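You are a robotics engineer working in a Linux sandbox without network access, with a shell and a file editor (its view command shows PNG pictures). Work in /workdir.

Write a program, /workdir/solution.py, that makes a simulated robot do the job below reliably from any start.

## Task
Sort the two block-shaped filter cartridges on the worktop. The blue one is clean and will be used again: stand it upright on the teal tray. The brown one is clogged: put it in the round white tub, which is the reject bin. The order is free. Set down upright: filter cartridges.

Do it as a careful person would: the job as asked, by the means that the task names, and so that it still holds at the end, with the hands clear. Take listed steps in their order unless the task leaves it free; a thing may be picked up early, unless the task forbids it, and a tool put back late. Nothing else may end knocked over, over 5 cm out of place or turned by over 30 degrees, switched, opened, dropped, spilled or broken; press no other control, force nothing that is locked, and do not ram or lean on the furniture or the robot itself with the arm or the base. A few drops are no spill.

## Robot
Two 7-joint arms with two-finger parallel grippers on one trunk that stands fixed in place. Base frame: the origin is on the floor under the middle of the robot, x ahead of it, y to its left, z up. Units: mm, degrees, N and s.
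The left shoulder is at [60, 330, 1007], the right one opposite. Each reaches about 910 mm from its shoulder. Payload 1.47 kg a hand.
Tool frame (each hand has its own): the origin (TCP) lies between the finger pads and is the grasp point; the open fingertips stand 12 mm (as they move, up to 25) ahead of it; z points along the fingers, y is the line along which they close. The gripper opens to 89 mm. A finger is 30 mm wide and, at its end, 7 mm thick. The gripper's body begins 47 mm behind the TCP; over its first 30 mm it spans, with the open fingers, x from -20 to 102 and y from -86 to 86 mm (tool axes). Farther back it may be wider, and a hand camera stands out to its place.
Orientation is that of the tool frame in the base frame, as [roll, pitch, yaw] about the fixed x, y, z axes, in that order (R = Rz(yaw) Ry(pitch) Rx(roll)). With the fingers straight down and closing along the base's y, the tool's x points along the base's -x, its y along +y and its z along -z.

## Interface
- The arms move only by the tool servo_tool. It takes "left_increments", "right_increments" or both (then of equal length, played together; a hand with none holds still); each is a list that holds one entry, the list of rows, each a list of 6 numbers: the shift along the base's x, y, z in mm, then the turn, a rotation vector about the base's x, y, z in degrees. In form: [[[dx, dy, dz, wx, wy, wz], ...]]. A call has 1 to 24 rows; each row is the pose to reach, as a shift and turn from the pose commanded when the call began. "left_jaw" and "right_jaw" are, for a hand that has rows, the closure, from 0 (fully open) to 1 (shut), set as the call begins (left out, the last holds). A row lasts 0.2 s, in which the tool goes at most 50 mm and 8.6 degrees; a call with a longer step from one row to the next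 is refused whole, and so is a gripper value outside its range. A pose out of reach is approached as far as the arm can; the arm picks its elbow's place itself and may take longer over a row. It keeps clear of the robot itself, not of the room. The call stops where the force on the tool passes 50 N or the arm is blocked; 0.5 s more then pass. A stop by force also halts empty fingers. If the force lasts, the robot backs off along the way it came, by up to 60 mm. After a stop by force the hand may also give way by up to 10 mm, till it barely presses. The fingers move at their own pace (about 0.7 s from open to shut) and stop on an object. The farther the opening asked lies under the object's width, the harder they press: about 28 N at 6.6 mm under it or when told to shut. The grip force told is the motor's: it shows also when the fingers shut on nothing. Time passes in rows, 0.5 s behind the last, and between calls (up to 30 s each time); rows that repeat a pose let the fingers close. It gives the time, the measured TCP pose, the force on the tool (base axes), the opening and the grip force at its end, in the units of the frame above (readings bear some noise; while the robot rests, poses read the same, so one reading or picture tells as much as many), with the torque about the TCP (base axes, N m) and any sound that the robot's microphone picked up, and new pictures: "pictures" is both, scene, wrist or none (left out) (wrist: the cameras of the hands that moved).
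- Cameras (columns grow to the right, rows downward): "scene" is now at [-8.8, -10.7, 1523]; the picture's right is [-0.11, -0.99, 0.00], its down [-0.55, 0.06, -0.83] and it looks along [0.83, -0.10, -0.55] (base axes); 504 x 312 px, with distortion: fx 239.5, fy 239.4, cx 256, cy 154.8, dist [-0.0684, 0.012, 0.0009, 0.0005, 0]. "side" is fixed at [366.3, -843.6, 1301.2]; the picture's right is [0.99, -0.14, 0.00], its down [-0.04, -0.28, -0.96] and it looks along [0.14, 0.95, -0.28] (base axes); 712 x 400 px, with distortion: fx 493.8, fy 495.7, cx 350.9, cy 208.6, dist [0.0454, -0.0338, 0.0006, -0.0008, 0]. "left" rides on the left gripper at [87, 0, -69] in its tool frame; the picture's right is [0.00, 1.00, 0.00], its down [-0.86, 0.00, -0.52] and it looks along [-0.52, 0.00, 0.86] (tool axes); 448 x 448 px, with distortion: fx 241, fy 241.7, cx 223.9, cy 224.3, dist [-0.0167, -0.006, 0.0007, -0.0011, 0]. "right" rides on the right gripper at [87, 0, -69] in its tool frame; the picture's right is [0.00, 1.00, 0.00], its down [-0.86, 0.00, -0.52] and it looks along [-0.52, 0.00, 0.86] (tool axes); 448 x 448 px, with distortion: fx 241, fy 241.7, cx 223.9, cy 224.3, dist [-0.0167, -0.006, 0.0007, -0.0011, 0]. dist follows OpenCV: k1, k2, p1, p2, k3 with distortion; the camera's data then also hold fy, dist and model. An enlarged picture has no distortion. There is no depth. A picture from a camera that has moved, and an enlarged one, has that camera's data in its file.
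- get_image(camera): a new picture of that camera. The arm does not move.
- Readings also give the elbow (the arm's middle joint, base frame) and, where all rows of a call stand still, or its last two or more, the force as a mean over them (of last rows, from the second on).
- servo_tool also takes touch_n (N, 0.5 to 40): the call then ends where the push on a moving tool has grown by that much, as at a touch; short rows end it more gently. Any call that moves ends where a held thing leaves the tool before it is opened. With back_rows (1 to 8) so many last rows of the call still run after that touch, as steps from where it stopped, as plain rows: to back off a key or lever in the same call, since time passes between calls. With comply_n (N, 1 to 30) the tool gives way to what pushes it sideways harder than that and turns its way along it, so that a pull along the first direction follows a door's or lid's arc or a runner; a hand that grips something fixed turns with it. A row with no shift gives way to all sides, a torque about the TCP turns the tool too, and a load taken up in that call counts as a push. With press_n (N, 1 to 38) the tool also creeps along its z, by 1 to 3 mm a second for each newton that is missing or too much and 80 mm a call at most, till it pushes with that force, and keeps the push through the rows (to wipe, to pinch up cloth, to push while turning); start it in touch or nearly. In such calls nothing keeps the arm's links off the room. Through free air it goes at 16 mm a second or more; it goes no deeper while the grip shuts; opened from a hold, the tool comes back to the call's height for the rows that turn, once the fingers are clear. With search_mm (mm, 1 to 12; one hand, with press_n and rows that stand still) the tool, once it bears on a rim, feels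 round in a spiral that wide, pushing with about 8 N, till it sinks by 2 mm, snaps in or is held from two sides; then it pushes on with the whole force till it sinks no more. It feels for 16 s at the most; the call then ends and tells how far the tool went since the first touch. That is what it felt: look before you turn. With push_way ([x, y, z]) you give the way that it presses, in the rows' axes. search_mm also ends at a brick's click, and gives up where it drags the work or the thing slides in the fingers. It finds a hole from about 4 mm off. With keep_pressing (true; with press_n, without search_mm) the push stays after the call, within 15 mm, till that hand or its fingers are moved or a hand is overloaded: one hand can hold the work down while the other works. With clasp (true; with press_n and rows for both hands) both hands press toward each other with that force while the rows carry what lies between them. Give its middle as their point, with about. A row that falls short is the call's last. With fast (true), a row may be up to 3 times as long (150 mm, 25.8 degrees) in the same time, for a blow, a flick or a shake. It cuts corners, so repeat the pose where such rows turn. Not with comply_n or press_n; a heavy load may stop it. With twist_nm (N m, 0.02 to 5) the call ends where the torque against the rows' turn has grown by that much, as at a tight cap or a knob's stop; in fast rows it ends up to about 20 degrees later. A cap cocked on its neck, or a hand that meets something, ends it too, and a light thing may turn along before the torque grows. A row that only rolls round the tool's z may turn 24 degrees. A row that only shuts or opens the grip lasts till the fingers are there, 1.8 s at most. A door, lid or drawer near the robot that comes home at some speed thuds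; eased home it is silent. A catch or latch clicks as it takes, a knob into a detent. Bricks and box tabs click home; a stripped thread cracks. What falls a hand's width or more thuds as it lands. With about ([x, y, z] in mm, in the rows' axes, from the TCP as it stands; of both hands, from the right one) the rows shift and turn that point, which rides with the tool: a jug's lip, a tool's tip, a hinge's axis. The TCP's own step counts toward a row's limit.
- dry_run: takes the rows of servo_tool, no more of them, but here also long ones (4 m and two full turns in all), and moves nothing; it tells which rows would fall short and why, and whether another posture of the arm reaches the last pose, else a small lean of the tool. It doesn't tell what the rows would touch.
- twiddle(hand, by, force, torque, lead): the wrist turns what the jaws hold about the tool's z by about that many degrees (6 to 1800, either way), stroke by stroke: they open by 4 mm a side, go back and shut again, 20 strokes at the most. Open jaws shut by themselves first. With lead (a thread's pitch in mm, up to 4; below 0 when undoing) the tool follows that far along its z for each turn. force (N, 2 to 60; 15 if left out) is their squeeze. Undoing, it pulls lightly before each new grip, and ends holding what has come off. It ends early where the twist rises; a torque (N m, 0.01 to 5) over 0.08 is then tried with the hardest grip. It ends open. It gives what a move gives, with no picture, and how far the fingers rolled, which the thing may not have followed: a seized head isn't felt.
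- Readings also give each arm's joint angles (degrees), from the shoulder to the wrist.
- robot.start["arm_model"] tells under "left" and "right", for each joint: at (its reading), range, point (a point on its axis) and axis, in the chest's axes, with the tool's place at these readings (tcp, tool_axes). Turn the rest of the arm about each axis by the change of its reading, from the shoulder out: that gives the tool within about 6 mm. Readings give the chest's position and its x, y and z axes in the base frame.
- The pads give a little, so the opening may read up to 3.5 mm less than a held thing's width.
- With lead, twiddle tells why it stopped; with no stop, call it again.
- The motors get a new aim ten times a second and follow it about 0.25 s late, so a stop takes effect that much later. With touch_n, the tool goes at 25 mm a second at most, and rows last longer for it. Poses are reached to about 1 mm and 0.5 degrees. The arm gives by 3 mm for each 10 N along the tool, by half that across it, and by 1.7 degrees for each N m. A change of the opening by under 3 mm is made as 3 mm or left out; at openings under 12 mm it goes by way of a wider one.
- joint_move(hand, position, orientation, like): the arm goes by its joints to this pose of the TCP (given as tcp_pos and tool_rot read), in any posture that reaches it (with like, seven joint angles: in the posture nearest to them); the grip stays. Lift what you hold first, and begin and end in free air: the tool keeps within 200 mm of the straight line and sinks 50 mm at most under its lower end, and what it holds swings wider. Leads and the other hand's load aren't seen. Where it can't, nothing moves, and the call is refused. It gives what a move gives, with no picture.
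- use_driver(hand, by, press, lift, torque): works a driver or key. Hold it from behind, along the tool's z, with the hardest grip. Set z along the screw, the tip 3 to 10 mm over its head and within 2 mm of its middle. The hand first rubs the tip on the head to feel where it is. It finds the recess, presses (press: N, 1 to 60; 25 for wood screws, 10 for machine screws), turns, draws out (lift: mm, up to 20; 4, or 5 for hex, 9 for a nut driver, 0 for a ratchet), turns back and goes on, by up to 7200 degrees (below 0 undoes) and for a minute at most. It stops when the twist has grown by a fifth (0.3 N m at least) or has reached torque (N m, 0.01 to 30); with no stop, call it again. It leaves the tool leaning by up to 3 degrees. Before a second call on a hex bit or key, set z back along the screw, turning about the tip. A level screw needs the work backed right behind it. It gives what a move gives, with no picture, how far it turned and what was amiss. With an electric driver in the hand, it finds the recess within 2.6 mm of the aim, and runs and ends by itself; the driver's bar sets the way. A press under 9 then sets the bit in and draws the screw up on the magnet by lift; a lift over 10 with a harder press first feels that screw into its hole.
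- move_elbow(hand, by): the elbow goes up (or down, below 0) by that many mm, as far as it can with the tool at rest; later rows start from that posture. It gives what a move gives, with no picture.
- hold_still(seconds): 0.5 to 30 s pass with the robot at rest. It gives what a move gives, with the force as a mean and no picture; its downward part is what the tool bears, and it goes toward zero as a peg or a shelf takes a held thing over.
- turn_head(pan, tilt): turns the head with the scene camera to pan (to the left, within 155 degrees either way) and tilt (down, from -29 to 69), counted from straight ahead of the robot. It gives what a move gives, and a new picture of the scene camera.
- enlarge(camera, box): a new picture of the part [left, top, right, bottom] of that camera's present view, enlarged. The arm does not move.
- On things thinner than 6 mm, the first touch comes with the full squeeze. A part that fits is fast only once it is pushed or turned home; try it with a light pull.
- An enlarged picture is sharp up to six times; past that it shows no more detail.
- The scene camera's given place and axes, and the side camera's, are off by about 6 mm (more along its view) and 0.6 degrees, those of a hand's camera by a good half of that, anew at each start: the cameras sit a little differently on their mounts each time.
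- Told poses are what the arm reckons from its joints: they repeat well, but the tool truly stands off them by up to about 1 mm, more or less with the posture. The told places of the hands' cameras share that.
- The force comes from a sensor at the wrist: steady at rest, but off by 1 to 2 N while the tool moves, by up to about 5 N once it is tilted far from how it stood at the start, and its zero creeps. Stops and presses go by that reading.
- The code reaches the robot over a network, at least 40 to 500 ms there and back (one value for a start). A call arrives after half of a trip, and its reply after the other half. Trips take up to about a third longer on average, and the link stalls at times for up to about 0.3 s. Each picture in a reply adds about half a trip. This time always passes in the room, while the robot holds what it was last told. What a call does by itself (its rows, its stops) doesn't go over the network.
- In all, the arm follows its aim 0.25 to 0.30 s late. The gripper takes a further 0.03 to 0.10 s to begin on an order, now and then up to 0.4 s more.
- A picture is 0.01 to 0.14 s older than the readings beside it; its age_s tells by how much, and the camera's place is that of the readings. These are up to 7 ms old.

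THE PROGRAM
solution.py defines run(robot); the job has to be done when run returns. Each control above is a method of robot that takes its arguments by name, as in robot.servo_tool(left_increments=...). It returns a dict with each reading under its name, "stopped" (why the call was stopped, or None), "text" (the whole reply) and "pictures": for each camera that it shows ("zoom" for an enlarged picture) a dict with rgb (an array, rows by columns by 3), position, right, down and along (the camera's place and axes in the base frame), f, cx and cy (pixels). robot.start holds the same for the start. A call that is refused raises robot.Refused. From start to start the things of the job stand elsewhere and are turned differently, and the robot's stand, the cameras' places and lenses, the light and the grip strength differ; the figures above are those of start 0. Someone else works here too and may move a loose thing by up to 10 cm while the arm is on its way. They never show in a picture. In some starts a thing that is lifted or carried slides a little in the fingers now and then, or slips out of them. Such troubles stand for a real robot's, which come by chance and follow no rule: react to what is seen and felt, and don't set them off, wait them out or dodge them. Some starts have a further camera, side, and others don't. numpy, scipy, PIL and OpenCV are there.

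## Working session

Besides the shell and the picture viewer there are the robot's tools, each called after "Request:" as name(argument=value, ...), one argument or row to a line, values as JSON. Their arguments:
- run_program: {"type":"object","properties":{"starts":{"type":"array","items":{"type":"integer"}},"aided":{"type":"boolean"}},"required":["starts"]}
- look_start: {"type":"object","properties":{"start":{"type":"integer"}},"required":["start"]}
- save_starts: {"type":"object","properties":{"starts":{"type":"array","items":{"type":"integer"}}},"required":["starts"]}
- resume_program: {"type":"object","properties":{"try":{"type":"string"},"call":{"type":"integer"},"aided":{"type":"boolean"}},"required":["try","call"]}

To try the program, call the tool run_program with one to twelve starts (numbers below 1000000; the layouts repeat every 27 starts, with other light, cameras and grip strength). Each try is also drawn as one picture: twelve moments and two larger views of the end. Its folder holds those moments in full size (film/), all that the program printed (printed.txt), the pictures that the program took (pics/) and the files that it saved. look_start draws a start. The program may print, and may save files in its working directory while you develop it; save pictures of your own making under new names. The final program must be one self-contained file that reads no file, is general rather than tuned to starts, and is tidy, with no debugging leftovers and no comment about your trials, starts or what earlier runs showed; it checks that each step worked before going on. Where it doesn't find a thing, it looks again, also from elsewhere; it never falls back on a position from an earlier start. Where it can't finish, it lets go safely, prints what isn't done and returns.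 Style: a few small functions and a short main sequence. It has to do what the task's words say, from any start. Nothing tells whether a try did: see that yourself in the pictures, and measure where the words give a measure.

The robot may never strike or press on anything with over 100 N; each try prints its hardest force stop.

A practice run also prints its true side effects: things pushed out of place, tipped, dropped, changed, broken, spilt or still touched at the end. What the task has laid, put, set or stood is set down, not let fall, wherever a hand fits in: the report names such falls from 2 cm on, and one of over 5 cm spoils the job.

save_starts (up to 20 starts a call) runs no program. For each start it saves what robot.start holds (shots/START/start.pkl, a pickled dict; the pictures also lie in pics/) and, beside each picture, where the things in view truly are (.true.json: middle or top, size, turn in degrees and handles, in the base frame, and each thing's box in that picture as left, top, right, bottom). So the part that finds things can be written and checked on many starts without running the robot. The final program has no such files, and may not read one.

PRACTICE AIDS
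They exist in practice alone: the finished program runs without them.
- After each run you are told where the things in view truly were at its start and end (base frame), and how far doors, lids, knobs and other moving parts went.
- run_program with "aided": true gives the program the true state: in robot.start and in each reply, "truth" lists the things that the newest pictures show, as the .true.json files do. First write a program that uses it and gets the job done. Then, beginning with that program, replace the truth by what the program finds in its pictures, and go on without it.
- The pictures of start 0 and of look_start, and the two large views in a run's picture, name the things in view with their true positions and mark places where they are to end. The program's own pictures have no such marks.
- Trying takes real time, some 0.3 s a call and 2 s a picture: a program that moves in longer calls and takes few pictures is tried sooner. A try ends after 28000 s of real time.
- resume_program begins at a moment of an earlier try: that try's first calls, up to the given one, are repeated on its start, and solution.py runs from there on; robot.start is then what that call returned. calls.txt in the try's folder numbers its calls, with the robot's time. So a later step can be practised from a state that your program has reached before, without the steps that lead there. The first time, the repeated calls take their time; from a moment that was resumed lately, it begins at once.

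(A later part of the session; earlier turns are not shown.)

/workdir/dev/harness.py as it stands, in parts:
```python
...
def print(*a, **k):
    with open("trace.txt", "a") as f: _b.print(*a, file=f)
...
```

```bash
cd /workdir/dev && wc -l *.py && cat p1_head.py p2_vision.py
```

```text
   20 base.py
  505 clean.py
   25 col.py
   20 geo.py
   48 harness.py
   13 mk.py
   10 mont.py
   47 p1_head.py
  117 p2_vision.py
  180 p3_plan.py
  161 p4_act.py
   10 sheet.py
   16 stand.py
   12 summ.py
   19 tp.py
    9 tt.py
   23 tubr.py
   15 tv.py
 1250 total
"""Sort two filter cartridges: the blue one onto the teal tray, the brown one into the white tub.

The left arm does the work. A pose is [x, y, z, heading, tilt]: the fingers lean from straight down
by the tilt toward the heading and close along a level line, with the hand camera on the upper side.
"""
from collections import namedtuple
from itertools import product

import cv2
import numpy as np
from scipy.optimize import least_squares
from scipy.spatial.transform import Rotation

GOALS = {"blue": "tray", "brown": "tub"}

# The workplace, in mm.
WORKTOP, FLOOR, RIM = 910, 914.5, 1050  # heights of the worktop, the tray's and tub's floor, the tub's rim
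TUB_OUTER, TUB_INNER, TUB_FOOT = 113, 103, 97  # radii
CARTRIDGE = np.array([84., 34., 100.])  # width, thickness, height
BEVEL = 2.5
CORNERS = np.array(list(product((-.5, .5), repeat=3))) * CARTRIDGE
RESTS = {"upright": np.eye(3),
         "on edge": np.array([[0., 0, 1], [0, 1, 0], [-1, 0, 0]]),
         "flat": np.array([[0., 0, 1], [1, 0, 0], [0, 1, 0]])}
HUES = {"blue": (204, 240, .38), "brown": (8, 40, .27), "tray": (160, 200, .25)}  # from, to, saturation
WAYS = np.stack([np.cos(np.arange(36) * np.pi / 18), np.sin(np.arange(36) * np.pi / 18)])
GRID = np.stack(np.meshgrid(np.arange(200, 1060, 2.), np.arange(-600, 760, 2.), indexing="ij"), -1)

CARTRIDGE_POINTS = np.array(list(product((-.5, 0, .5), (-.5, .5), (-.5, 0, .5)))) * CARTRIDGE

# The robot.
SHOULDER = np.array([60., 330., 1007.])
WRIST_REACH = 649
FULL_OPENING, READY_OPENING = 88.7, 56
HOVER = 1095  # height at which the empty hand clears everything on the worktop
LIFT = 35  # the first lift of a cartridge
TIGHT, AMPLE = 3, 25  # the least room that a move may leave, and the most that counts
UP = np.array([0., 0., 1.])
GRIPS = {True: [(5, 0), (15, 4), (25, 7), (30, 9), (35, 10), (38, 11), (45, 14), (55, 17), (55, 30), (70, 22), (70, 36)],
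         False: [(-30, -9), (-20, -6), (45, 14), (55, 17), (65, 20)]}  # tilt and offset, by whether it's upright
RIGHT_PARKED = np.array([200., -480., 1280.])
VIEWS = np.array([[380., 420, 1250, 0, 38], [490, 280, 1200, 0, 40], [500, 60, 1200, -25, 45],
                  [470, 440, 1200, 10, 35], [640, 260, 1170, -5, 58], [560, -130, 1180, -40, 55]])

Cartridge = namedtuple("Cartridge", "centre axes rest")
Grasp = namedtuple("Grasp", "pose opening held offset")  # held: the cartridge in the tool's frame


# ---------------------------------------------------------------- seeing

def project(cam, points):
    """Pixels of points in the base frame; those outside the lens's field land off the picture."""
    offset = points - cam["position"]
    depth = np.maximum(offset @ cam["along"], 1)
    u, v = offset @ cam["right"] / depth, offset @ cam["down"] / depth
    k1, k2, p1, p2, _ = cam["dist"]
    r2 = np.minimum(u * u + v * v, 2.5)
    scale = 1 + k1 * r2 + k2 * r2 * r2
    bent = np.stack([u * scale + 2 * p1 * u * v + p2 * (r2 + 2 * u * u),
                     v * scale + 2 * p2 * u * v + p1 * (r2 + 2 * v * v)], -1)
    return bent * [cam["f"], cam["fy"]] + [cam["cx"] - .5, cam["cy"] - .5]


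def from_above(cam, image, height):
    """The image laid on the level plane at this height, one value for each point of GRID."""
    pixels = project(cam, np.dstack([GRID, np.full(GRID.shape[:2], height)])).astype(np.float32)
    return cv2.remap(image, pixels, None, cv2.INTER_LINEAR)


def colour_mask(cam, name):
    rgb = cv2.GaussianBlur(cam["rgb"].astype(np.float32), (0, 0), .8) + 1
    grey = rgb.mean(2)
    white = (grey > np.percentile(grey, 40)) & (rgb.max(2) < 245) & (np.ptp(rgb, axis=2) < .3 * grey)
    if white.sum() > 500:
        rgb /= np.median(rgb[white] / grey[white, None], 0)
    hue, saturation, value = cv2.split(cv2.cvtColor(rgb, cv2.COLOR_RGB2HSV))
    low, high, least = HUES[name]
    mask = (hue > low) & (hue < high) & (saturation > least) & (value > 22)
    return cv2.morphologyEx(mask.astype(np.uint8), cv2.MORPH_OPEN, np.ones((3, 3), np.uint8))


def blobs(mask, least):
    """Outlines of the mask's patches, the largest first."""
    outlines = cv2.findContours(mask, cv2.RETR_EXTERNAL, cv2.CHAIN_APPROX_NONE)[0]
    return [o[:, 0] for o in sorted(outlines, key=cv2.contourArea, reverse=True) if cv2.contourArea(o) > least]


def resting(x, y, yaw, rest):
    c, s = np.cos(np.radians(yaw)), np.sin(np.radians(yaw))
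    axes = np.array([[c, -s, 0], [s, c, 0], [0, 0, 1]]) @ RESTS[rest]
    return Cartridge(np.array([x, y, WORKTOP + np.abs(axes[2]) @ CARTRIDGE / 2]), axes, rest)


def corners(cartridge):
    return cartridge.centre + CORNERS @ cartridge.axes.T


def outline_misfit(cam, cartridge, extent):
    """By how many pixels an outline's extents along WAYS differ from the cartridge's silhouette.

    Faces seen at a grazing angle lose their colour, so they may be missing from the outline.
    """
    points = cartridge.centre + CORNERS * (1 - 2 * BEVEL / CARTRIDGE) @ cartridge.axes.T
    sight = (cam["position"] - points) @ cartridge.axes
    sure = (sight * np.sign(CORNERS)).max(1) > .45 * np.linalg.norm(sight, axis=1)
    rounding = BEVEL * cam["f"] / np.maximum((points - cam["position"]) @ cam["along"], 1)
    reach = project(cam, points) @ WAYS + rounding[:, None]
    return extent - np.clip(extent, reach[sure | ~sure.any()].max(0), reach.max(0))


def fit_cartridge(cam, outline):
    """The misfit, relative to its size, and the resting cartridge that matches an outline best."""
    extent = (outline @ WAYS).max(0)
    u, v = (outline.mean(0) - [cam["cx"], cam["cy"]]) / cam["f"]
    ray = cam["along"] + u * cam["right"] + v * cam["down"]
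    x, y, _ = cam["position"] + ray * (WORKTOP + 60 - cam["position"][2]) / min(ray[2], -.01)
    if not (230 < x < 1000 and -550 < y < 650):
        return np.inf, None

    def misfit(q, rest):
        return np.r_[outline_misfit(cam, resting(*q[:3], rest), extent + q[3]), 4 * q[3]]

    fits = [(least_squares(misfit, [x, y, yaw, 0], loss="soft_l1", max_nfev=30, args=(rest,)), rest)
            for rest in RESTS for yaw in (0, 45, 90, 135)]
    best, rest = min(fits, key=lambda fit: fit[0].cost if fit[1] == "upright" else 2 * fit[0].cost + 5)
    return np.sqrt(np.mean(best.fun ** 2) / cv2.contourArea(outline)), resting(*best.x[:3], rest)


def find_cartridge(cam, name):
    fits = [fit_cartridge(cam, outline) for outline in blobs(colour_mask(cam, name), 80)[:4]]
    return min(fits, key=lambda fit: fit[0], default=(np.inf, None))


def find_tray(cam):
    """The outline of as much of the tray as shows, in the base frame."""
    patches = blobs(from_above(cam, colour_mask(cam, "tray"), FLOOR + 10), 400)
    if not patches:
        return None
    columns, rows = np.vstack(patches).T
    return cv2.convexHull(GRID[rows, columns].astype(np.float32))


def circle_evidence(cam, height, radius, bright_inside=True):
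    """For each point of GRID, the share of a level circle about it that shows as an edge."""
    light = np.log(cv2.GaussianBlur(cam["rgb"].astype(np.float32).mean(2), (0, 0), .7) + 10)
    plane = cv2.GaussianBlur(from_above(cam, light, height), (0, 0), 1)
    seen = cv2.erode(from_above(cam, np.ones(light.shape, np.uint8), height), np.ones((13, 13), np.uint8))
    slope = np.stack(np.gradient(plane), -1) * seen[..., None] * (-1. if bright_inside else 1.)
    slope /= np.linalg.norm(slope, axis=2, keepdims=True) + .015
    angles = np.radians(np.arange(0, 360, 4))
    total = np.zeros(plane.shape)
    for way in np.stack([np.cos(angles), np.sin(angles)], 1):
        edge = np.maximum(slope @ way, 0) ** 2
        total += np.roll(edge ** 4, tuple(np.round(-way * radius / 2).astype(int)), (0, 1))
    return total / len(angles)


def find_tub(cam):
    rim = circle_evidence(cam, RIM, TUB_OUTER) + circle_evidence(cam, RIM, TUB_INNER, False)
    foot = circle_evidence(cam, WORKTOP, TUB_FOOT)
    evidence = cv2.GaussianBlur(rim + cv2.dilate(foot, np.ones((5, 5), np.uint8)), (0, 0), 1)
    best = np.unravel_index(evidence.argmax(), evidence.shape)
    return evidence[best], GRID[best]
```

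```bash
cd /workdir/dev && cat p3_plan.py p4_act.py harness.py build.sh
```

```text
# ---------------------------------------------------------------- planning

def level(heading):
    return np.array([np.cos(np.radians(heading)), np.sin(np.radians(heading)), 0 * heading]).T


def bearing(point):
    """Heading from the shoulder to a point."""
    return np.degrees(np.arctan2(point[1] - SHOULDER[1], point[0] - SHOULDER[0]))


def tool_axes(pose):
    ahead, tilt = level(pose[..., 3]), np.radians(pose[..., 4:])
    x = ahead * np.cos(tilt) + UP * np.sin(tilt)
    z = ahead * np.sin(tilt) - UP * np.cos(tilt)
    return np.stack([x, np.cross(z, x), z], -1)


def moved(pose, up=0., back=0., tilt=0.):
    return pose + np.r_[UP * up - level(pose[3]) * back, 0, tilt]


def interpolate(route, step, turn):
    """Poses along a route, at most so many mm and degrees apart."""
    poses = [route[:1]]
    for a, b in zip(route, route[1:]):
        count = int(max(np.linalg.norm((b - a)[:3]) / step, np.linalg.norm((b - a)[3:]) / turn)) + 1
        poses.append(np.linspace(a, b, count + 1)[1:])
    return np.vstack(poses)


def hand_spheres(opening):
    """Fingers, knuckles, body, the box under it, camera and flange as rows of x, y, z, radius."""
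    half, tip = opening / 2, 26 - 14 * (opening / FULL_OPENING) ** 2
    side = [(x, half + 6, tip - back, 8) for x in (-8, 8) for back in (7, 25, 43)]
    side += [(0, 25 + .87 * half, -23 - .65 * half, 13), (0, 42 + .73 * half, -30 - .9 * half, 14),
             (0, 26, -73, 28), (0, 22, -105, 33), (0, 15, -135, 38), (-46, 8, -95, 14), (-46, 8, -112, 14)]
    middle = [(88, 0, -84, 22), (0, 0, -180, 42), (0, 0, -225, 42), (0, 0, -262, 42)]
    return np.vstack([side, np.multiply(side, [1, -1, 1, 1]), middle])


def furniture_gap(points):
    """Distance to the worktop, wall cupboards and appliances, drawn large enough for any stand."""
    x, y, z = np.moveaxis(points, -1, 0)
    cupboards = np.max([1355 - z, -70 - y, np.min([560 - x, .7 * (1010 - x - y), 730 - y], 0)], 0)
    coffee_maker = np.max([z - 1175, 540 - y, x - 260], 0)
    toaster = np.max([z - 1115, 540 - y, 550 - x], 0)
    return np.min([z - WORKTOP + 10, cupboards, coffee_maker, toaster], 0)


def things_gap(points, world, ignored):
    """Distance to the tub's wall and to the cartridges other than the ignored one."""
    gap = np.full(points.shape[:-1], np.inf)
    if "tub" in world:
        wall = np.interp(points[..., 2], [WORKTOP, RIM], [TUB_FOOT, TUB_OUTER]) - 5
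        beside = np.abs(np.linalg.norm(points[..., :2] - world["tub"], axis=-1) - wall) - 5
        gap = np.hypot(np.maximum(beside, 0), np.maximum(points[..., 2] - RIM, 0))
    for name in GOALS:
        if name in world and name != ignored:
            outside = np.abs((points - world[name].centre) @ world[name].axes) - CARTRIDGE / 2
            gap = np.minimum(gap, np.linalg.norm(np.maximum(outside, 0), axis=-1))
    return gap


def margin(route, world, opening, ignored=None, held=None):
    """The least room, in mm, that a route leaves to obstacles and to the ends of the arm's reach."""
    poses = interpolate(np.array(route), 8, 3)
    axes, spheres = tool_axes(poses), hand_spheres(opening)
    flange, fingers = poses[:, :3] - 247 * axes[..., 2] - SHOULDER, axes[..., 2]
    outward = flange - fingers * np.sum(flange * fingers, 1, keepdims=True)
    wrist = flange - 76 * outward / np.linalg.norm(outward, axis=1, keepdims=True)
    stretch = np.linalg.norm(wrist, axis=1)
    points = np.concatenate([poses[:, None, :3] + spheres[:, :3] @ axes.swapaxes(1, 2),
                             SHOULDER + wrist[:, None]], 1)
    gaps = np.minimum(furniture_gap(points), things_gap(points, world, ignored)) - np.r_[spheres[:, 3], 55]
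    room = min(gaps.min(), WRIST_REACH + 3 - stretch.max(), (stretch.min() - 190) / 6, AMPLE)
    if held is not None:
        load = poses[:, None, :3] + (held.centre + CARTRIDGE_POINTS @ held.axes.T) @ axes.swapaxes(1, 2)
        room = min(room, things_gap(load, world, ignored).min())
    return room


def free_route(start, goal, world, opening):
    """The clearest of a few ways for the empty hand, with its margin."""
    low, high = (start, goal) if start[2] < goal[2] else (goal, start)
    routes = [[goal], [np.r_[high[:2], low[2:]], goal], [np.r_[high[:2], low[2], high[3:]], goal],
              [np.r_[high[:3], low[3:]], goal], [np.r_[VIEWS[1][:2], low[2:]], VIEWS[1], goal]]
    rooms = [margin([start, *route], world, opening) - index for index, route in enumerate(routes)]
    return max(rooms), routes[int(np.argmax(rooms))]


def grasp_of(cartridge, heading, tilt, offset):
    """The grasp near the cartridge's top, offset from its middle toward the hand."""
    length = np.abs(level(heading) @ cartridge.axes) @ CARTRIDGE
    top = corners(cartridge)[:, 2].max()
    point = np.r_[cartridge.centre[:2], max(top - 15 - max(tilt - 45, 0) / 3, WORKTOP + 24)]
    point -= level(heading) * (np.sign(tilt) * (length - CARTRIDGE[0]) / 2 + offset)
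    pose = np.r_[point, heading, tilt]
    axes = tool_axes(pose)
    held = Cartridge(axes.T @ (cartridge.centre - point), axes.T @ cartridge.axes, cartridge.rest)
    return Grasp(pose, FULL_OPENING if cartridge.rest == "flat" else READY_OPENING, held, offset)


def grasps(cartridge):
    along = cartridge.axes[:, 0 if cartridge.rest == "upright" else 2]
    radial = bearing(cartridge.centre)
    for flip, (tilt, offset) in product((0, 180), GRIPS[cartridge.rest == "upright"]):
        turn = (np.degrees(np.arctan2(along[1], along[0])) + flip - radial + 180) % 360 - 180
        if abs(turn) < 160:
            yield grasp_of(cartridge, radial + turn, tilt, offset)


def hover_over(pose):
    return moved(pose, up=HOVER - pose[2], back=.6 * pose[4])


def lifted(pose):
    return moved(pose, up=LIFT, back=.2 * pose[4])


def standing_pose(held, spot, heading):
    """The hand's pose in which the held cartridge stands upright on the spot."""
    x, _, z = held.axes[:, 2]
    tilt = (np.degrees(np.arctan2(x, -z)) + 90) % 180 - 90
    pose = np.r_[spot + UP * CARTRIDGE[2] / 2, heading, tilt]
    pose[:3] -= tool_axes(pose) @ held.centre
    return pose


def spots(goal, world):
    """Where a cartridge may be stood, as point, heading and the cost of that choice."""
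    if goal == "tub":
        heading = bearing(world["tub"])
        return [(np.r_[world["tub"], FLOOR] + level(heading) * ahead, heading, 0) for ahead in range(0, 41, 5)]
    if goal == "tray":
        middle = np.array(cv2.minAreaRect(world["tray"])[0])
        points = [middle + shift for shift in product(range(-90, 91, 30), repeat=2)]
        points = [(p, cv2.pointPolygonTest(world["tray"], tuple(p), True)) for p in points]
        return [(np.r_[p, FLOOR], bearing(p), np.linalg.norm(p - middle) / 30) for p, depth in points if depth > 105]
    points = [p for p in product((480., 540.), (120., 200., 280., 360., 440.))
              if cv2.pointPolygonTest(world["tray"], p, True) < -75 and np.linalg.norm(p - world["tub"]) > 210]
    return [(np.r_[p, WORKTOP], bearing(p) + turn, abs(turn) / 45) for p in points for turn in range(-135, 136, 45)]


def deliveries(grasp, start, name, goal, world):
    """Ways to stand the held cartridge on the goal, the best first: score and route.

    A route leads from the start by a viewpoint before the goal and a pose over it to the standing pose.
    """
    ends = []
    for spot, heading, cost in spots(goal, world):
        end = standing_pose(grasp.held, spot, heading)
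        ends.append((margin([end], world, grasp.opening, name, grasp.held), cost, end))
    found = []
    for room, cost, end in sorted(ends, key=lambda e: e[1] - e[0])[:3]:
        for height, lean in product((1045, 1125, 1160), (0, 15, 30)):
            over = moved(end, up=height - end[2], tilt=lean)
            before = moved(over, back=130 if goal == "tub" else 0)
            for first_lean, back in product({0, lean}, (0, 50)):
                route = [moved(start, max(height - start[2], 0), back, first_lean), before, over, end]
                way = margin([start, *route], world, grasp.opening, name, grasp.held)
                if min(room, way) > TIGHT:
                    found.append((room + way - cost - (height - 1045) / 40 - (lean + first_lean + back) / 15, route))
    return sorted(found, key=lambda f: -f[0])


def plans(name, goal, start, world):
    """Ways to bring a cartridge to the goal, the best first: score, grasp, approach and delivery."""
    found = []
    for grasp in grasps(world[name]):
        hover = hover_over(grasp.pose)
        room = margin([hover, grasp.pose], world, grasp.opening, name)
        if room > TIGHT:
            way, approach = free_route(start, hover, world, grasp.opening)
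            ways_on = deliveries(grasp, lifted(grasp.pose), name, goal, world) if way > TIGHT else []
            cost = abs(grasp.pose[3] - bearing(grasp.pose)) / 20 + abs(grasp.pose[4] - 33) / 5 + abs(grasp.offset) / 4
            found += [(2 * room + score - cost, grasp, approach, route) for score, route in ways_on[:1]]
    return sorted(found, key=lambda f: -f[0])


# ---------------------------------------------------------------- acting

class Trouble(Exception):
    """A step didn't work out."""


class Arm:
    """The left arm with its latest reading."""

    def __init__(self, robot):
        self.robot, self.reading = robot, robot.start
        self.heading = np.copysign(180, robot.start["left_joint angles"][6])

    @property
    def axes(self):
        return Rotation.from_euler("xyz", self.reading["left_tool_rot"], degrees=True).as_matrix()

    @property
    def pose(self):
        x, y, z = self.axes.T
        heading = self.heading + (np.degrees(np.arctan2(y[0], -y[1])) - self.heading + 180) % 360 - 180
        return np.r_[self.reading["left_tcp_pos"], heading, np.degrees(np.arctan2(x[2], -z[2]))]

    @property
    def opening(self):
        return self.reading["left_opening"]

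    def rows(self, poses):
        turns = Rotation.from_matrix(tool_axes(poses) @ self.axes.T).as_rotvec(degrees=True)
        return [np.hstack([poses[:, :3] - self.reading["left_tcp_pos"], turns]).tolist()]

    def reaches(self, route):
        poses = interpolate(np.array([self.pose, *route]), 400, 60)[1:25]
        return "fall short" not in self.robot.dry_run(left_increments=self.rows(poses))["text"]

    def follow(self, route, step=40, turn=6, **options):
        """Moves along a route and returns why it was stopped, if it was."""
        poses = interpolate(np.array([self.pose, *route]), step, turn)[1:]
        for part in np.array_split(poses, len(poses) // 24 + 1):
            self.reading = self.robot.servo_tool(left_increments=self.rows(part), **options)
            self.heading = part[len(part) // 2, 3]
            if self.reading["stopped"]:
                return self.reading["stopped"]
        return None

    def go(self, route, **options):
        stopped = self.follow(route, **options)
        if stopped or np.linalg.norm((self.pose - route[-1])[:3]) > 8:
            raise Trouble(stopped or "the hand fell short")

    def set_jaws(self, opening):
        self.reading = self.robot.servo_tool(left_increments=[[[0.] * 6] * 4], left_jaw=1 - opening / FULL_OPENING)


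def park_right_arm(robot):
    shift = RIGHT_PARKED - robot.start["right_tcp_pos"]
    robot.servo_tool(right_increments=[[[*(shift * part), 0, 0, 0] for part in np.linspace(0, 1, 17)[1:]]])


def look(arm, world, names, cameras=("left", "scene")):
    """Updates the world with those of the named things that show clearly, and returns their names."""
    seen = set()
    for camera in cameras:
        if not set(names) - seen:
            break
        cam = arm.robot.get_image(camera=camera)["pictures"][camera]
        for name in set(names) - seen:
            if name == "tub":
                evidence, thing = find_tub(cam)
                clear = evidence > .3
            elif name == "tray":
                thing = find_tray(cam)
                clear = thing is not None and cv2.contourArea(thing) > 100000
            else:
                misfit, thing = find_cartridge(cam, name)
                clear = misfit < .04
            if clear:
                world[name] = thing
                seen.add(name)
    return seen


def travel(arm, world, pose):
    arm.go(free_route(arm.pose, pose, world, arm.opening)[1])


def survey(arm, world, names):
    """Looks from one place after another till all the named things are found."""
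    missing = set(names)
    for view in VIEWS:
        travel(arm, world, view)
        missing -= look(arm, world, missing)
        if not missing:
            return
    raise Trouble(f"can't find: {', '.join(sorted(missing))}")


def choose(arm, world, names):
    options = [(plan[0], name, GOALS[name], *plan[1:]) for name in names
               for plan in plans(name, GOALS[name], arm.pose, world)[:6]]
    for _, name, goal, grasp, approach, delivery in sorted(options, key=lambda o: -o[0]):
        if arm.reaches([*approach, grasp.pose, *delivery]):
            return name, goal, grasp, approach
    raise Trouble("no way")


def pick(arm, world, names):
    for _ in range(4):
        name, goal, grasp, approach = choose(arm, world, names)
        arm.go(approach, left_jaw=1 - grasp.opening / FULL_OPENING)
        if name not in look(arm, world, [name, "tub"], ["left"]):
            raise Trouble("not seen")
        fresh = min(grasps(world[name]), key=lambda g: np.linalg.norm(g.pose - grasp.pose) + abs(g.offset - grasp.offset))
        if np.linalg.norm(fresh.pose - grasp.pose) < 25:
            break
    grasp = fresh
    hover = hover_over(grasp.pose)
    arm.go([hover, (hover + grasp.pose) / 2], step=20, pictures="wrist")
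    arm.go([grasp.pose], step=5, touch_n=6, pictures="wrist")
    arm.set_jaws(0)
    arm.robot.get_image(camera="left")
    arm.go([lifted(grasp.pose)], step=10, pictures="both")
    if arm.opening < 25:
        raise Trouble("missed")
    return name, goal, grasp


def put(arm, world, name, goal, grasp):
    route = deliveries(grasp, arm.pose, name, goal, world)[0][1]
    arm.go(route[:2], step=25, turn=4, pictures="wrist")
    look(arm, world, [goal])
    route = deliveries(grasp, arm.pose, name, goal, world)[0][1]
    over, end = route[-2:]
    arm.go([over, moved(end, up=20)], step=15, turn=3, pictures="wrist")
    arm.follow([moved(end, up=-12)], step=2, touch_n=4, pictures="wrist")
    arm.set_jaws(grasp.opening)
    arm.go([moved(end, up=20), moved(over, up=max(HOVER - over[2], 0))], step=20, turn=4)
    view = np.r_[end[:2], 1170, end[3], 60]
    travel(arm, world, moved(view, back=130))
    look(arm, world, [name], ["left"])


def run(robot):
    arm, world = Arm(robot), {}
    park_right_arm(robot)
    robot.turn_head(pan=8, tilt=40)
    left = ["blue", "brown"]
    for _ in range(4):
        try:
            survey(arm, world, [*left, "tub", "tray"])
            name, goal, grasp = pick(arm, world, left)
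            put(arm, world, name, goal, grasp)
            left.remove(name)
        except Trouble as trouble:
            print(trouble)
            arm.set_jaws(56)
            arm.follow([moved(arm.pose, up=max(HOVER - arm.pose[2], 0))])
        if not left:
            break
    travel(arm, world, VIEWS[0])


# ================= development harness =================
import pickle as _pk, time as _tm
np.set_printoptions(suppress=True, precision=1, linewidth=200)
_N = {"filter cartridge": "blue", "clogged filter cartridge": "brown", "meal tray": "tray", "plastic tub": "tub"}
_T, _LOG = {}, []
import builtins as _b
def print(*a, **k):
    with open("trace.txt", "a") as f: _b.print(*a, file=f)
class _Proxy:
    def __init__(s, r): s._r = r; s.start = r.start; s.Refused = r.Refused; s._truth(r.start)
    def _truth(s, r):
        for t in r.get("truth") or []:
            n = _N.get(t["name"])
            if n:
                k = (t["centre"], t["yaw"], t["tilt"])
                if n in _T and (np.linalg.norm(np.subtract(_T[n][0], k[0])) > 2 or _T[n][2] != k[2]): print("      TRUTH", n, k)
                _T[n] = k
    def __getattr__(s, m):
        def f(**kw):
            r = getattr(s._r, m)(**kw)
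            if m == "dry_run":
                if "short" in r["text"]: print("   dry:", r["text"][:230])
            elif m not in ("get_image", "turn_head", "enlarge") and "right_increments" not in kw:
                snd = [l for l in r["text"].splitlines() if "sound" in l]
                print(f"  {r['t']:.1f} {m[:5]}", np.round(r["left_tcp_pos"]).astype(int), "J", np.round(r["left_joint angles"]).astype(int), "E", np.round(r["left_elbow"]).astype(int), "F", r["left_ft_force"], "T", r["left_ft_torque"], "o", r["left_opening"], r["left_gripper_force"], r["stopped"] or "", *snd)
            s._truth(r)
            if r.get("pictures") and m != "dry_run": _LOG.append(dict(r, call=m, known=dict(_T), now=[_N.get(t["name"]) for t in r.get("truth") or []]))
            return r
        return f
_look = look
def look(arm, world, names, *a, **k):
    seen = _look(arm, world, names, *a, **k)
    o = "   look " + " ".join(f"[{n} MISSING]" for n in names if n not in seen)
    for n in seen:
        t = _T.get(n)
        if n == "tub": o += f" tub {world[n] - (t[0][:2] if t else 0)}"
        elif n == "tray": o += f" tray {np.array(cv2.minAreaRect(world[n])[0]) - (t[0][:2] if t else 0)}"
        else:
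            b = world[n]; yaw = np.degrees(np.arctan2(b.axes[0, 1], -b.axes[1, 1]))
            o += f" {n} {b.rest} {b.centre - (t[0] if t else 0)} {(yaw - (t[1] if t else 0) + 90) % 180 - 90:.0f}"
    print(o)
    return seen
_run = run
def run(robot):
    try: _run(_Proxy(robot))
    finally: _pk.dump(_LOG, open("log.pkl", "wb"))
cd /workdir/dev; cat p1_head.py p2_vision.py p3_plan.py p4_act.py > clean.py
if [ "$1" = clean ]; then cp clean.py ../solution.py; else cat clean.py harness.py > ../solution.py; fi
```

```bash
cd /workdir && ls runs; sed -e 's/ T \[[^]]*\]//' -e 's/; the commanded.*//' runs/006_start8/trace.txt | head -70; ls runs/006_start8; cat dev/tp.py; cat dev/geo.py
```

```text
003_start0
004_start0
005_start0
006_start1
006_start3
006_start4
006_start5
006_start6
006_start7
006_start8
006_start9
  8.9 servo [ 310  322 1284] J [ 25 -32 -22  91   9 116 -78] E [ -35  395 1282] F [-0.2, 0.2, 0.2] o 88.8 0.0 
  12.5 servo [ 381  420 1250] J [-12 -49  -6 124   7  68 -19] E [-124  297 1239] F [-0.3, -0.2, 0.1] o 88.8 0.2 
   look  blue upright [ 4.2 -2.6  0. ] 1 brown upright [1.  3.6 0. ] 2 tub [-3.  1.] tray [ 25.1 -16. ]
  19.1 servo [ 503  285 1095] J [-61 -29  66 110  -3  75  78] E [  43  200 1274] F [-0.1, 0.0, 0.1] o 55.9 0.1 
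   look  brown upright [1.6 2.  0. ] 0 tub [-5. -1.]
  21.9 servo [ 507  294 1045] J [-60 -28  67 119  -3  65  78] E [  42  201 1275] F [-0.1, 0.3, 0.0] o 55.9 0.0 
  24.8 servo [509 301 995] J [-64 -27  72 125  -5  58  82] E [  53  202 1276] F [-0.1, 0.0, -0.2] o 55.9 0.0 
  26.7 servo [509 301 995] J [-64 -27  72 125  -5  58  82] E [  53  202 1276] F [-0.1, 0.1, -0.1] o 34.1 27.6 
  28.5 servo [ 508  296 1031] J [-60 -28  68 121  -4  63  79] E [  43  202 1275] F [-0.5, 0.0, 0.3] o 34.1 27.4 
      TRUTH brown ([512.0, 306.0, 960.0], -109.0, 0)
  30.3 servo [ 508  297 1133] J [-62 -27  64 105  -5  78  74] E [  48  209 1279] F [-0.3, 0.2, -0.3] o 0.0 22.2 stopped in row 5 (left hand): the held thing left the tool
      TRUTH brown ([457.0, 306.0, 927.0], -68.0, 90)
stopped in row 5 (left hand): the held thing left the tool
  32.2 servo [ 508  297 1133] J [-62 -27  64 105  -5  78  74] E [  48  209 1279] F [-0.3, -0.2, 0.0] o 56.4 0.0 
  33.0 servo [ 508  297 1133] J [-62 -27  64 105  -5  78  74] E [  48  209 1279] F [-0.3, -0.1, -0.1] o 56.4 0.1 
  36.2 servo [ 380  420 1250] J [-12 -49  -6 124   7  69 -18] E [-123  296 1239] F [0.1, -0.5, 0.0] o 56.4 0.2 
   look  brown flat [3.4 1.8 0. ] 68 tub [-3.  1.] tray [ 24.8 -15.9] blue upright [ 3.5 -8.7  0. ] -1
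  40.8 servo [ 328  462 1095] J [-31 -57   6 147   1  65   9] E [-123  213 1211] F [0.2, 0.2, -0.1] o 56.4 0.1 
   look [tub MISSING] blue upright [1.1 0.  0. ] 1
  43.5 servo [ 333  474 1045] J [-32 -56   6 155   1  57  10] E [-119  211 1213] F [0.0, 0.0, 0.0] o 56.4 0.0 
  46.4 servo [338 478 995] J [-32 -54   7 162   1  47  11] E [-112  215 1221] F [-0.3, 0.4, -0.1] o 56.4 0.0 
  48.3 servo [339 478 995] J [-32 -54   7 162   1  47  11] E [-111  216 1222] F [-0.2, 0.2, 0.2] o 34.1 28.2 
  49.9 servo [ 334  476 1030] J [-32 -56   6 157   0  54  11] E [-118  213 1215] F [-0.3, 0.0, -0.7] o 34.1 28.0 
      TRUTH blue ([339.0, 479.0, 996.0], -142.0, 0)
  53.8 servo [ 500  176 1045] J [-17 -24  36 132   8  44  15] E [  -7  278 1292] F [0.2, -0.1, -0.5] o 34.1 28.3 
      TRUTH blue ([506.0, 176.0, 1010.0], -180.0, 0)
  58.2 servo [ 666 -122 1045] J [ 16  47  42  52 -35  64  13] E [ 282  227 1177] F [0.1, 0.1, -0.7] o 34.1 28.3 
      TRUTH blue ([671.0, -126.0, 996.0], 143.0, 3)
   look  tray [ 1. -2.]
  60.0 servo [ 642 -138 1018] J [ 14  46  45  61 -38  60  16] E [ 280  236 1184] F [-0.4, 0.1, -0.6] o 34.1 27.9 
      TRUTH blue ([648.0, -143.0, 969.0], 141.0, 2)
  61.5 servo [ 642 -138 1018] J [ 14  46  45  62 -37  59  16] E [ 280  238 1185] F [-0.2, -0.1, 0.4] o 34.1 28.0 stopped in row 4 (left hand): the force on the tool changed by as much as was asked
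      TRUTH blue ([648.0, -143.0, 968.0], 141.0, 3)
  64.0 servo [ 643 -139 1017] J [ 14  46  45  62 -37  59  16] E [ 280  237 1184] F [0.0, -0.1, 0.0] o 55.9 0.0 
      TRUTH blue ([647.0, -143.0, 966.0], 141.0, 0)
  65.9 servo [ 642 -140 1096] J [ 22  48  43  42 -36  73  11] E [ 272  205 1174] F [-0.7, -0.2, -0.3] o 55.9 0.1 
  68.7 servo [ 542  -57 1170] J [-19 -10  58 119  34   8 -27] E [  52  280 1300] F [0.1, 0.0, -0.3] o 55.9 0.0 
   look  blue upright [ 2.3 -1.3 -6. ] 0
  73.0 servo [ 380  420 1250] J [-29 -49   1 124  19  71 -28] E [-102  239 1240] F [-0.2, -0.5, -0.3] o 55.9 0.1 
   look  brown flat [3.5 2.2 0. ] 68 tub [-3.  1.] tray [ 25.2 -15.9]
no way
  76.4 servo [ 380  420 1250] J [-29 -49   1 124  19  71 -28] E [-102  239 1240] F [-0.2, -0.2, -0.3] o 55.9 0.0 
  77.2 servo [ 380  420 1250] J [-29 -49   1 124  19  71 -28] E [-102  239 1240] F [-0.3, -0.1, -0.4] o 55.9 0.1 
  78.0 servo [ 380  421 1250] J [-29 -48   1 124  19  71 -28] E [-101  240 1241] F [-0.3, 0.0, -0.4] o 55.9 0.1 
   look  brown flat [3.5 1.8 0. ] 68 tub [-3.  1.] tray [ 25.1 -16. ]
no way
  81.3 servo [ 380  421 1250] J [-29 -48   1 124  19  71 -28] E [-101  240 1241] F [-0.4, 0.0, -0.4] o 55.9 0.1 
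  82.2 servo [ 380  421 1250] J [-29 -48   1 124  19  71 -28] E [-101  240 1241] F [-0.2, 0.0, -0.3] o 55.9 0.0 
  83.0 servo [ 379  420 1250] J [-29 -48   1 123  19  72 -28] E [-100  241 1242] F [-0.2, 0.0, -0.2] o 55.9 0.0 
calls.txt
film
film.png
log.pkl
pics
printed.txt
solution.py
trace.txt
import pickle,time,sys
exec(open('p1_head.py').read()+open('p2_vision.py').read()+open('p3_plan.py').read())
from col import truth
np.set_printoptions(suppress=True,precision=0,linewidth=200)
N={'blue':'filter cartridge','brown':'clogged filter cartridge'}
def tworld(s):
    T=truth(s); w={n:resting(*T[k]['centre'][:2],T[k]['yaw'],'upright') for n,k in N.items()}
    w['tub']=np.array(T['plastic tub']['centre'][:2]); t=T['meal tray']
    w['tray']=cv2.boxPoints((t['centre'][:2],(410,300),t['yaw'])).reshape(-1,1,2); return w
def wr(p):
    a=tool_axes(p); f=p[:3]-247*a[:,2]-SHOULDER; o=f-a[:,2]*(f@a[:,2]); w=f-76*o/np.linalg.norm(o); return int(np.linalg.norm(w))
if __name__=='__main__':
  for s in range(27):
    w=tworld(s)
    for n,g in GOALS.items():
        t0=time.time(); P=plans(n,g,VIEWS[0],w)
        if not P: print(s,n,'NONE'); continue
        sc,gr,ap,ro=P[0]
        print(s,n[:2],f'{sc:.0f}',gr.pose[3:],'w',wr(gr.pose),'pick',round(margin([hover_over(gr.pose),gr.pose],w,56,n)),len(ap),'h',ro[0][2].round(),ro[0][4].round(),ro[2][4].round(),'end',round(margin([ro[-1]],w,56,n,gr.held)),'way',round(margin(ro,w,56,n,gr.held)),'w',wr(ro[-1]),f'{time.time()-t0:.1f}s')
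import json, numpy as np, cv2
def cam(path):
    c=json.load(open(path+'.json')); 
    for k in ['position','right','down','along']: c[k]=np.array(c[k])
    c['rgb']=cv2.imread(path+'.png')[:,:,::-1]; return c
def K(c): return np.array([[c['f'],0,c['cx']],[0,c.get('fy',c['f']),c['cy']],[0,0,1.]])
def D(c): return np.array(c.get('dist',np.zeros(5)),float)
def rays(c,uv):
    n=cv2.undistortPoints(np.array(uv,float).reshape(-1,1,2),K(c),D(c)).reshape(-1,2)
    return n[:,:1]*c['right']+n[:,1:]*c['down']+c['along']
def proj(c,P):
    q=(np.array(P,float).reshape(-1,3)-c['position'])@np.stack([c['right'],c['down'],c['along']],1)
    return cv2.projectPoints(q,np.zeros(3),np.zeros(3),K(c),D(c))[0].reshape(-1,2)
def hit(c,uv,val,ax=2):
    d=rays(c,uv); return c['position']+d*((val-c['position'][ax])/d[:,ax:ax+1])
def tri(obs):
    A=np.zeros((3,3)); b=np.zeros(3)
    for c,uv in obs:
        d=rays(c,[uv])[0]; d/=np.linalg.norm(d); M=np.eye(3)-np.outer(d,d); A+=M; b+=M@c['position']
    p=np.linalg.solve(A,b); return p.round(0),[(proj(c,p)[0]-uv).round(1) for c,uv in obs]
```

```bash
cd /workdir && python -c "
import pickle,numpy as np
s=pickle.load(open('shots/0/start.pkl','rb'))
print(s.keys())
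import pprint
pprint.pprint(s['arm_model']['left'])
print(s['text'])
"; nproc
```

```text
dict_keys(['stopped', 'text', 't', 'left_tcp_pos', 'left_tool_rot', 'left_ft_force', 'left_ft_torque', 'left_opening', 'left_gripper_force', 'left_joint angles', 'left_elbow', 'right_tcp_pos', 'right_tool_rot', 'right_ft_force', 'right_ft_torque', 'right_opening', 'right_gripper_force', 'right_joint angles', 'right_elbow', 'chest position', 'chest axes', 'head pan, tilt', 'pictures', 'arm_model'])
{'at': [55.23, -32.06, -18.13, 86.99, -11.39, 123.26, -146.58],
 'axis': [[0.0, 0.0, -1.0],
          [0.8214, 0.5703, 0.0],
          [0.3027, -0.4361, -0.8475],
          [0.6302, 0.7586, -0.1652],
          [-0.6981, 0.4606, -0.5482],
          [0.5507, 0.8347, -0.0001],
          [0.0003, -0.0001, 1.0]],
 'point': [[60.0, 330.0, 0.0],
           [60.0, 330.0, 0.0],
           [-28.7, 457.8, 248.3],
           [8.8, 432.4, 274.8],
           [221.6, 310.3, 526.1],
           [221.6, 310.3, 526.1],
           [285.0, 268.5, 429.1]],
 'range': [[-175.0, 175.0],
           [-116.0, 118.0],
           [-175.0, 175.0],
           [-3.0, 181.0],
           [-175.0, 175.0],
           [-95.0, 178.0],
           [-175.0, 175.0]],
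 'slides': [False, False, False, False, False, False, False],
 'tcp': [285.0, 268.5, 279.3],
 'tool_axes': [[-1.0, -0.0001, 0.0003],
               [-0.0001, 1.0, 0.0001],
               [-0.0003, 0.0001, -1.0]]}
t: 0.0
left_tcp_pos: [285.0, 268.4, 1286.3]
left_tool_rot: [-180.0, 0.0, -180.0]
left_ft_force: [0.0, 0.0, 0.0]
left_ft_torque: [0.0, 0.0, 0.0]
left_opening: 88.7
left_gripper_force: 0.1
left_joint angles: [55.2, -32.1, -18.1, 87.0, -11.4, 123.3, -146.6]
left_elbow: [9.0, 432.1, 1282.0]
right_tcp_pos: [317.0, -49.8, 1273.1]
right_tool_rot: [-180.0, 0.0, 180.0]
right_ft_force: [0.0, 0.0, 0.0]
right_ft_torque: [0.0, 0.0, 0.0]
right_opening: 88.7
right_gripper_force: 0.1
right_joint angles: [41.6, -4.9, 5.3, 69.6, 0.5, 115.3, -132.9]
right_elbow: [77.1, -307.9, 1303.1]
chest position: [-0.1, -0.1, 1007.1]
chest axes: [[1.0, 0.0, 0.0], [0.0, 1.0, 0.0], [0.0, 0.0, 1.0]]
head pan, tilt: [-6.5, 33.4]
2
```

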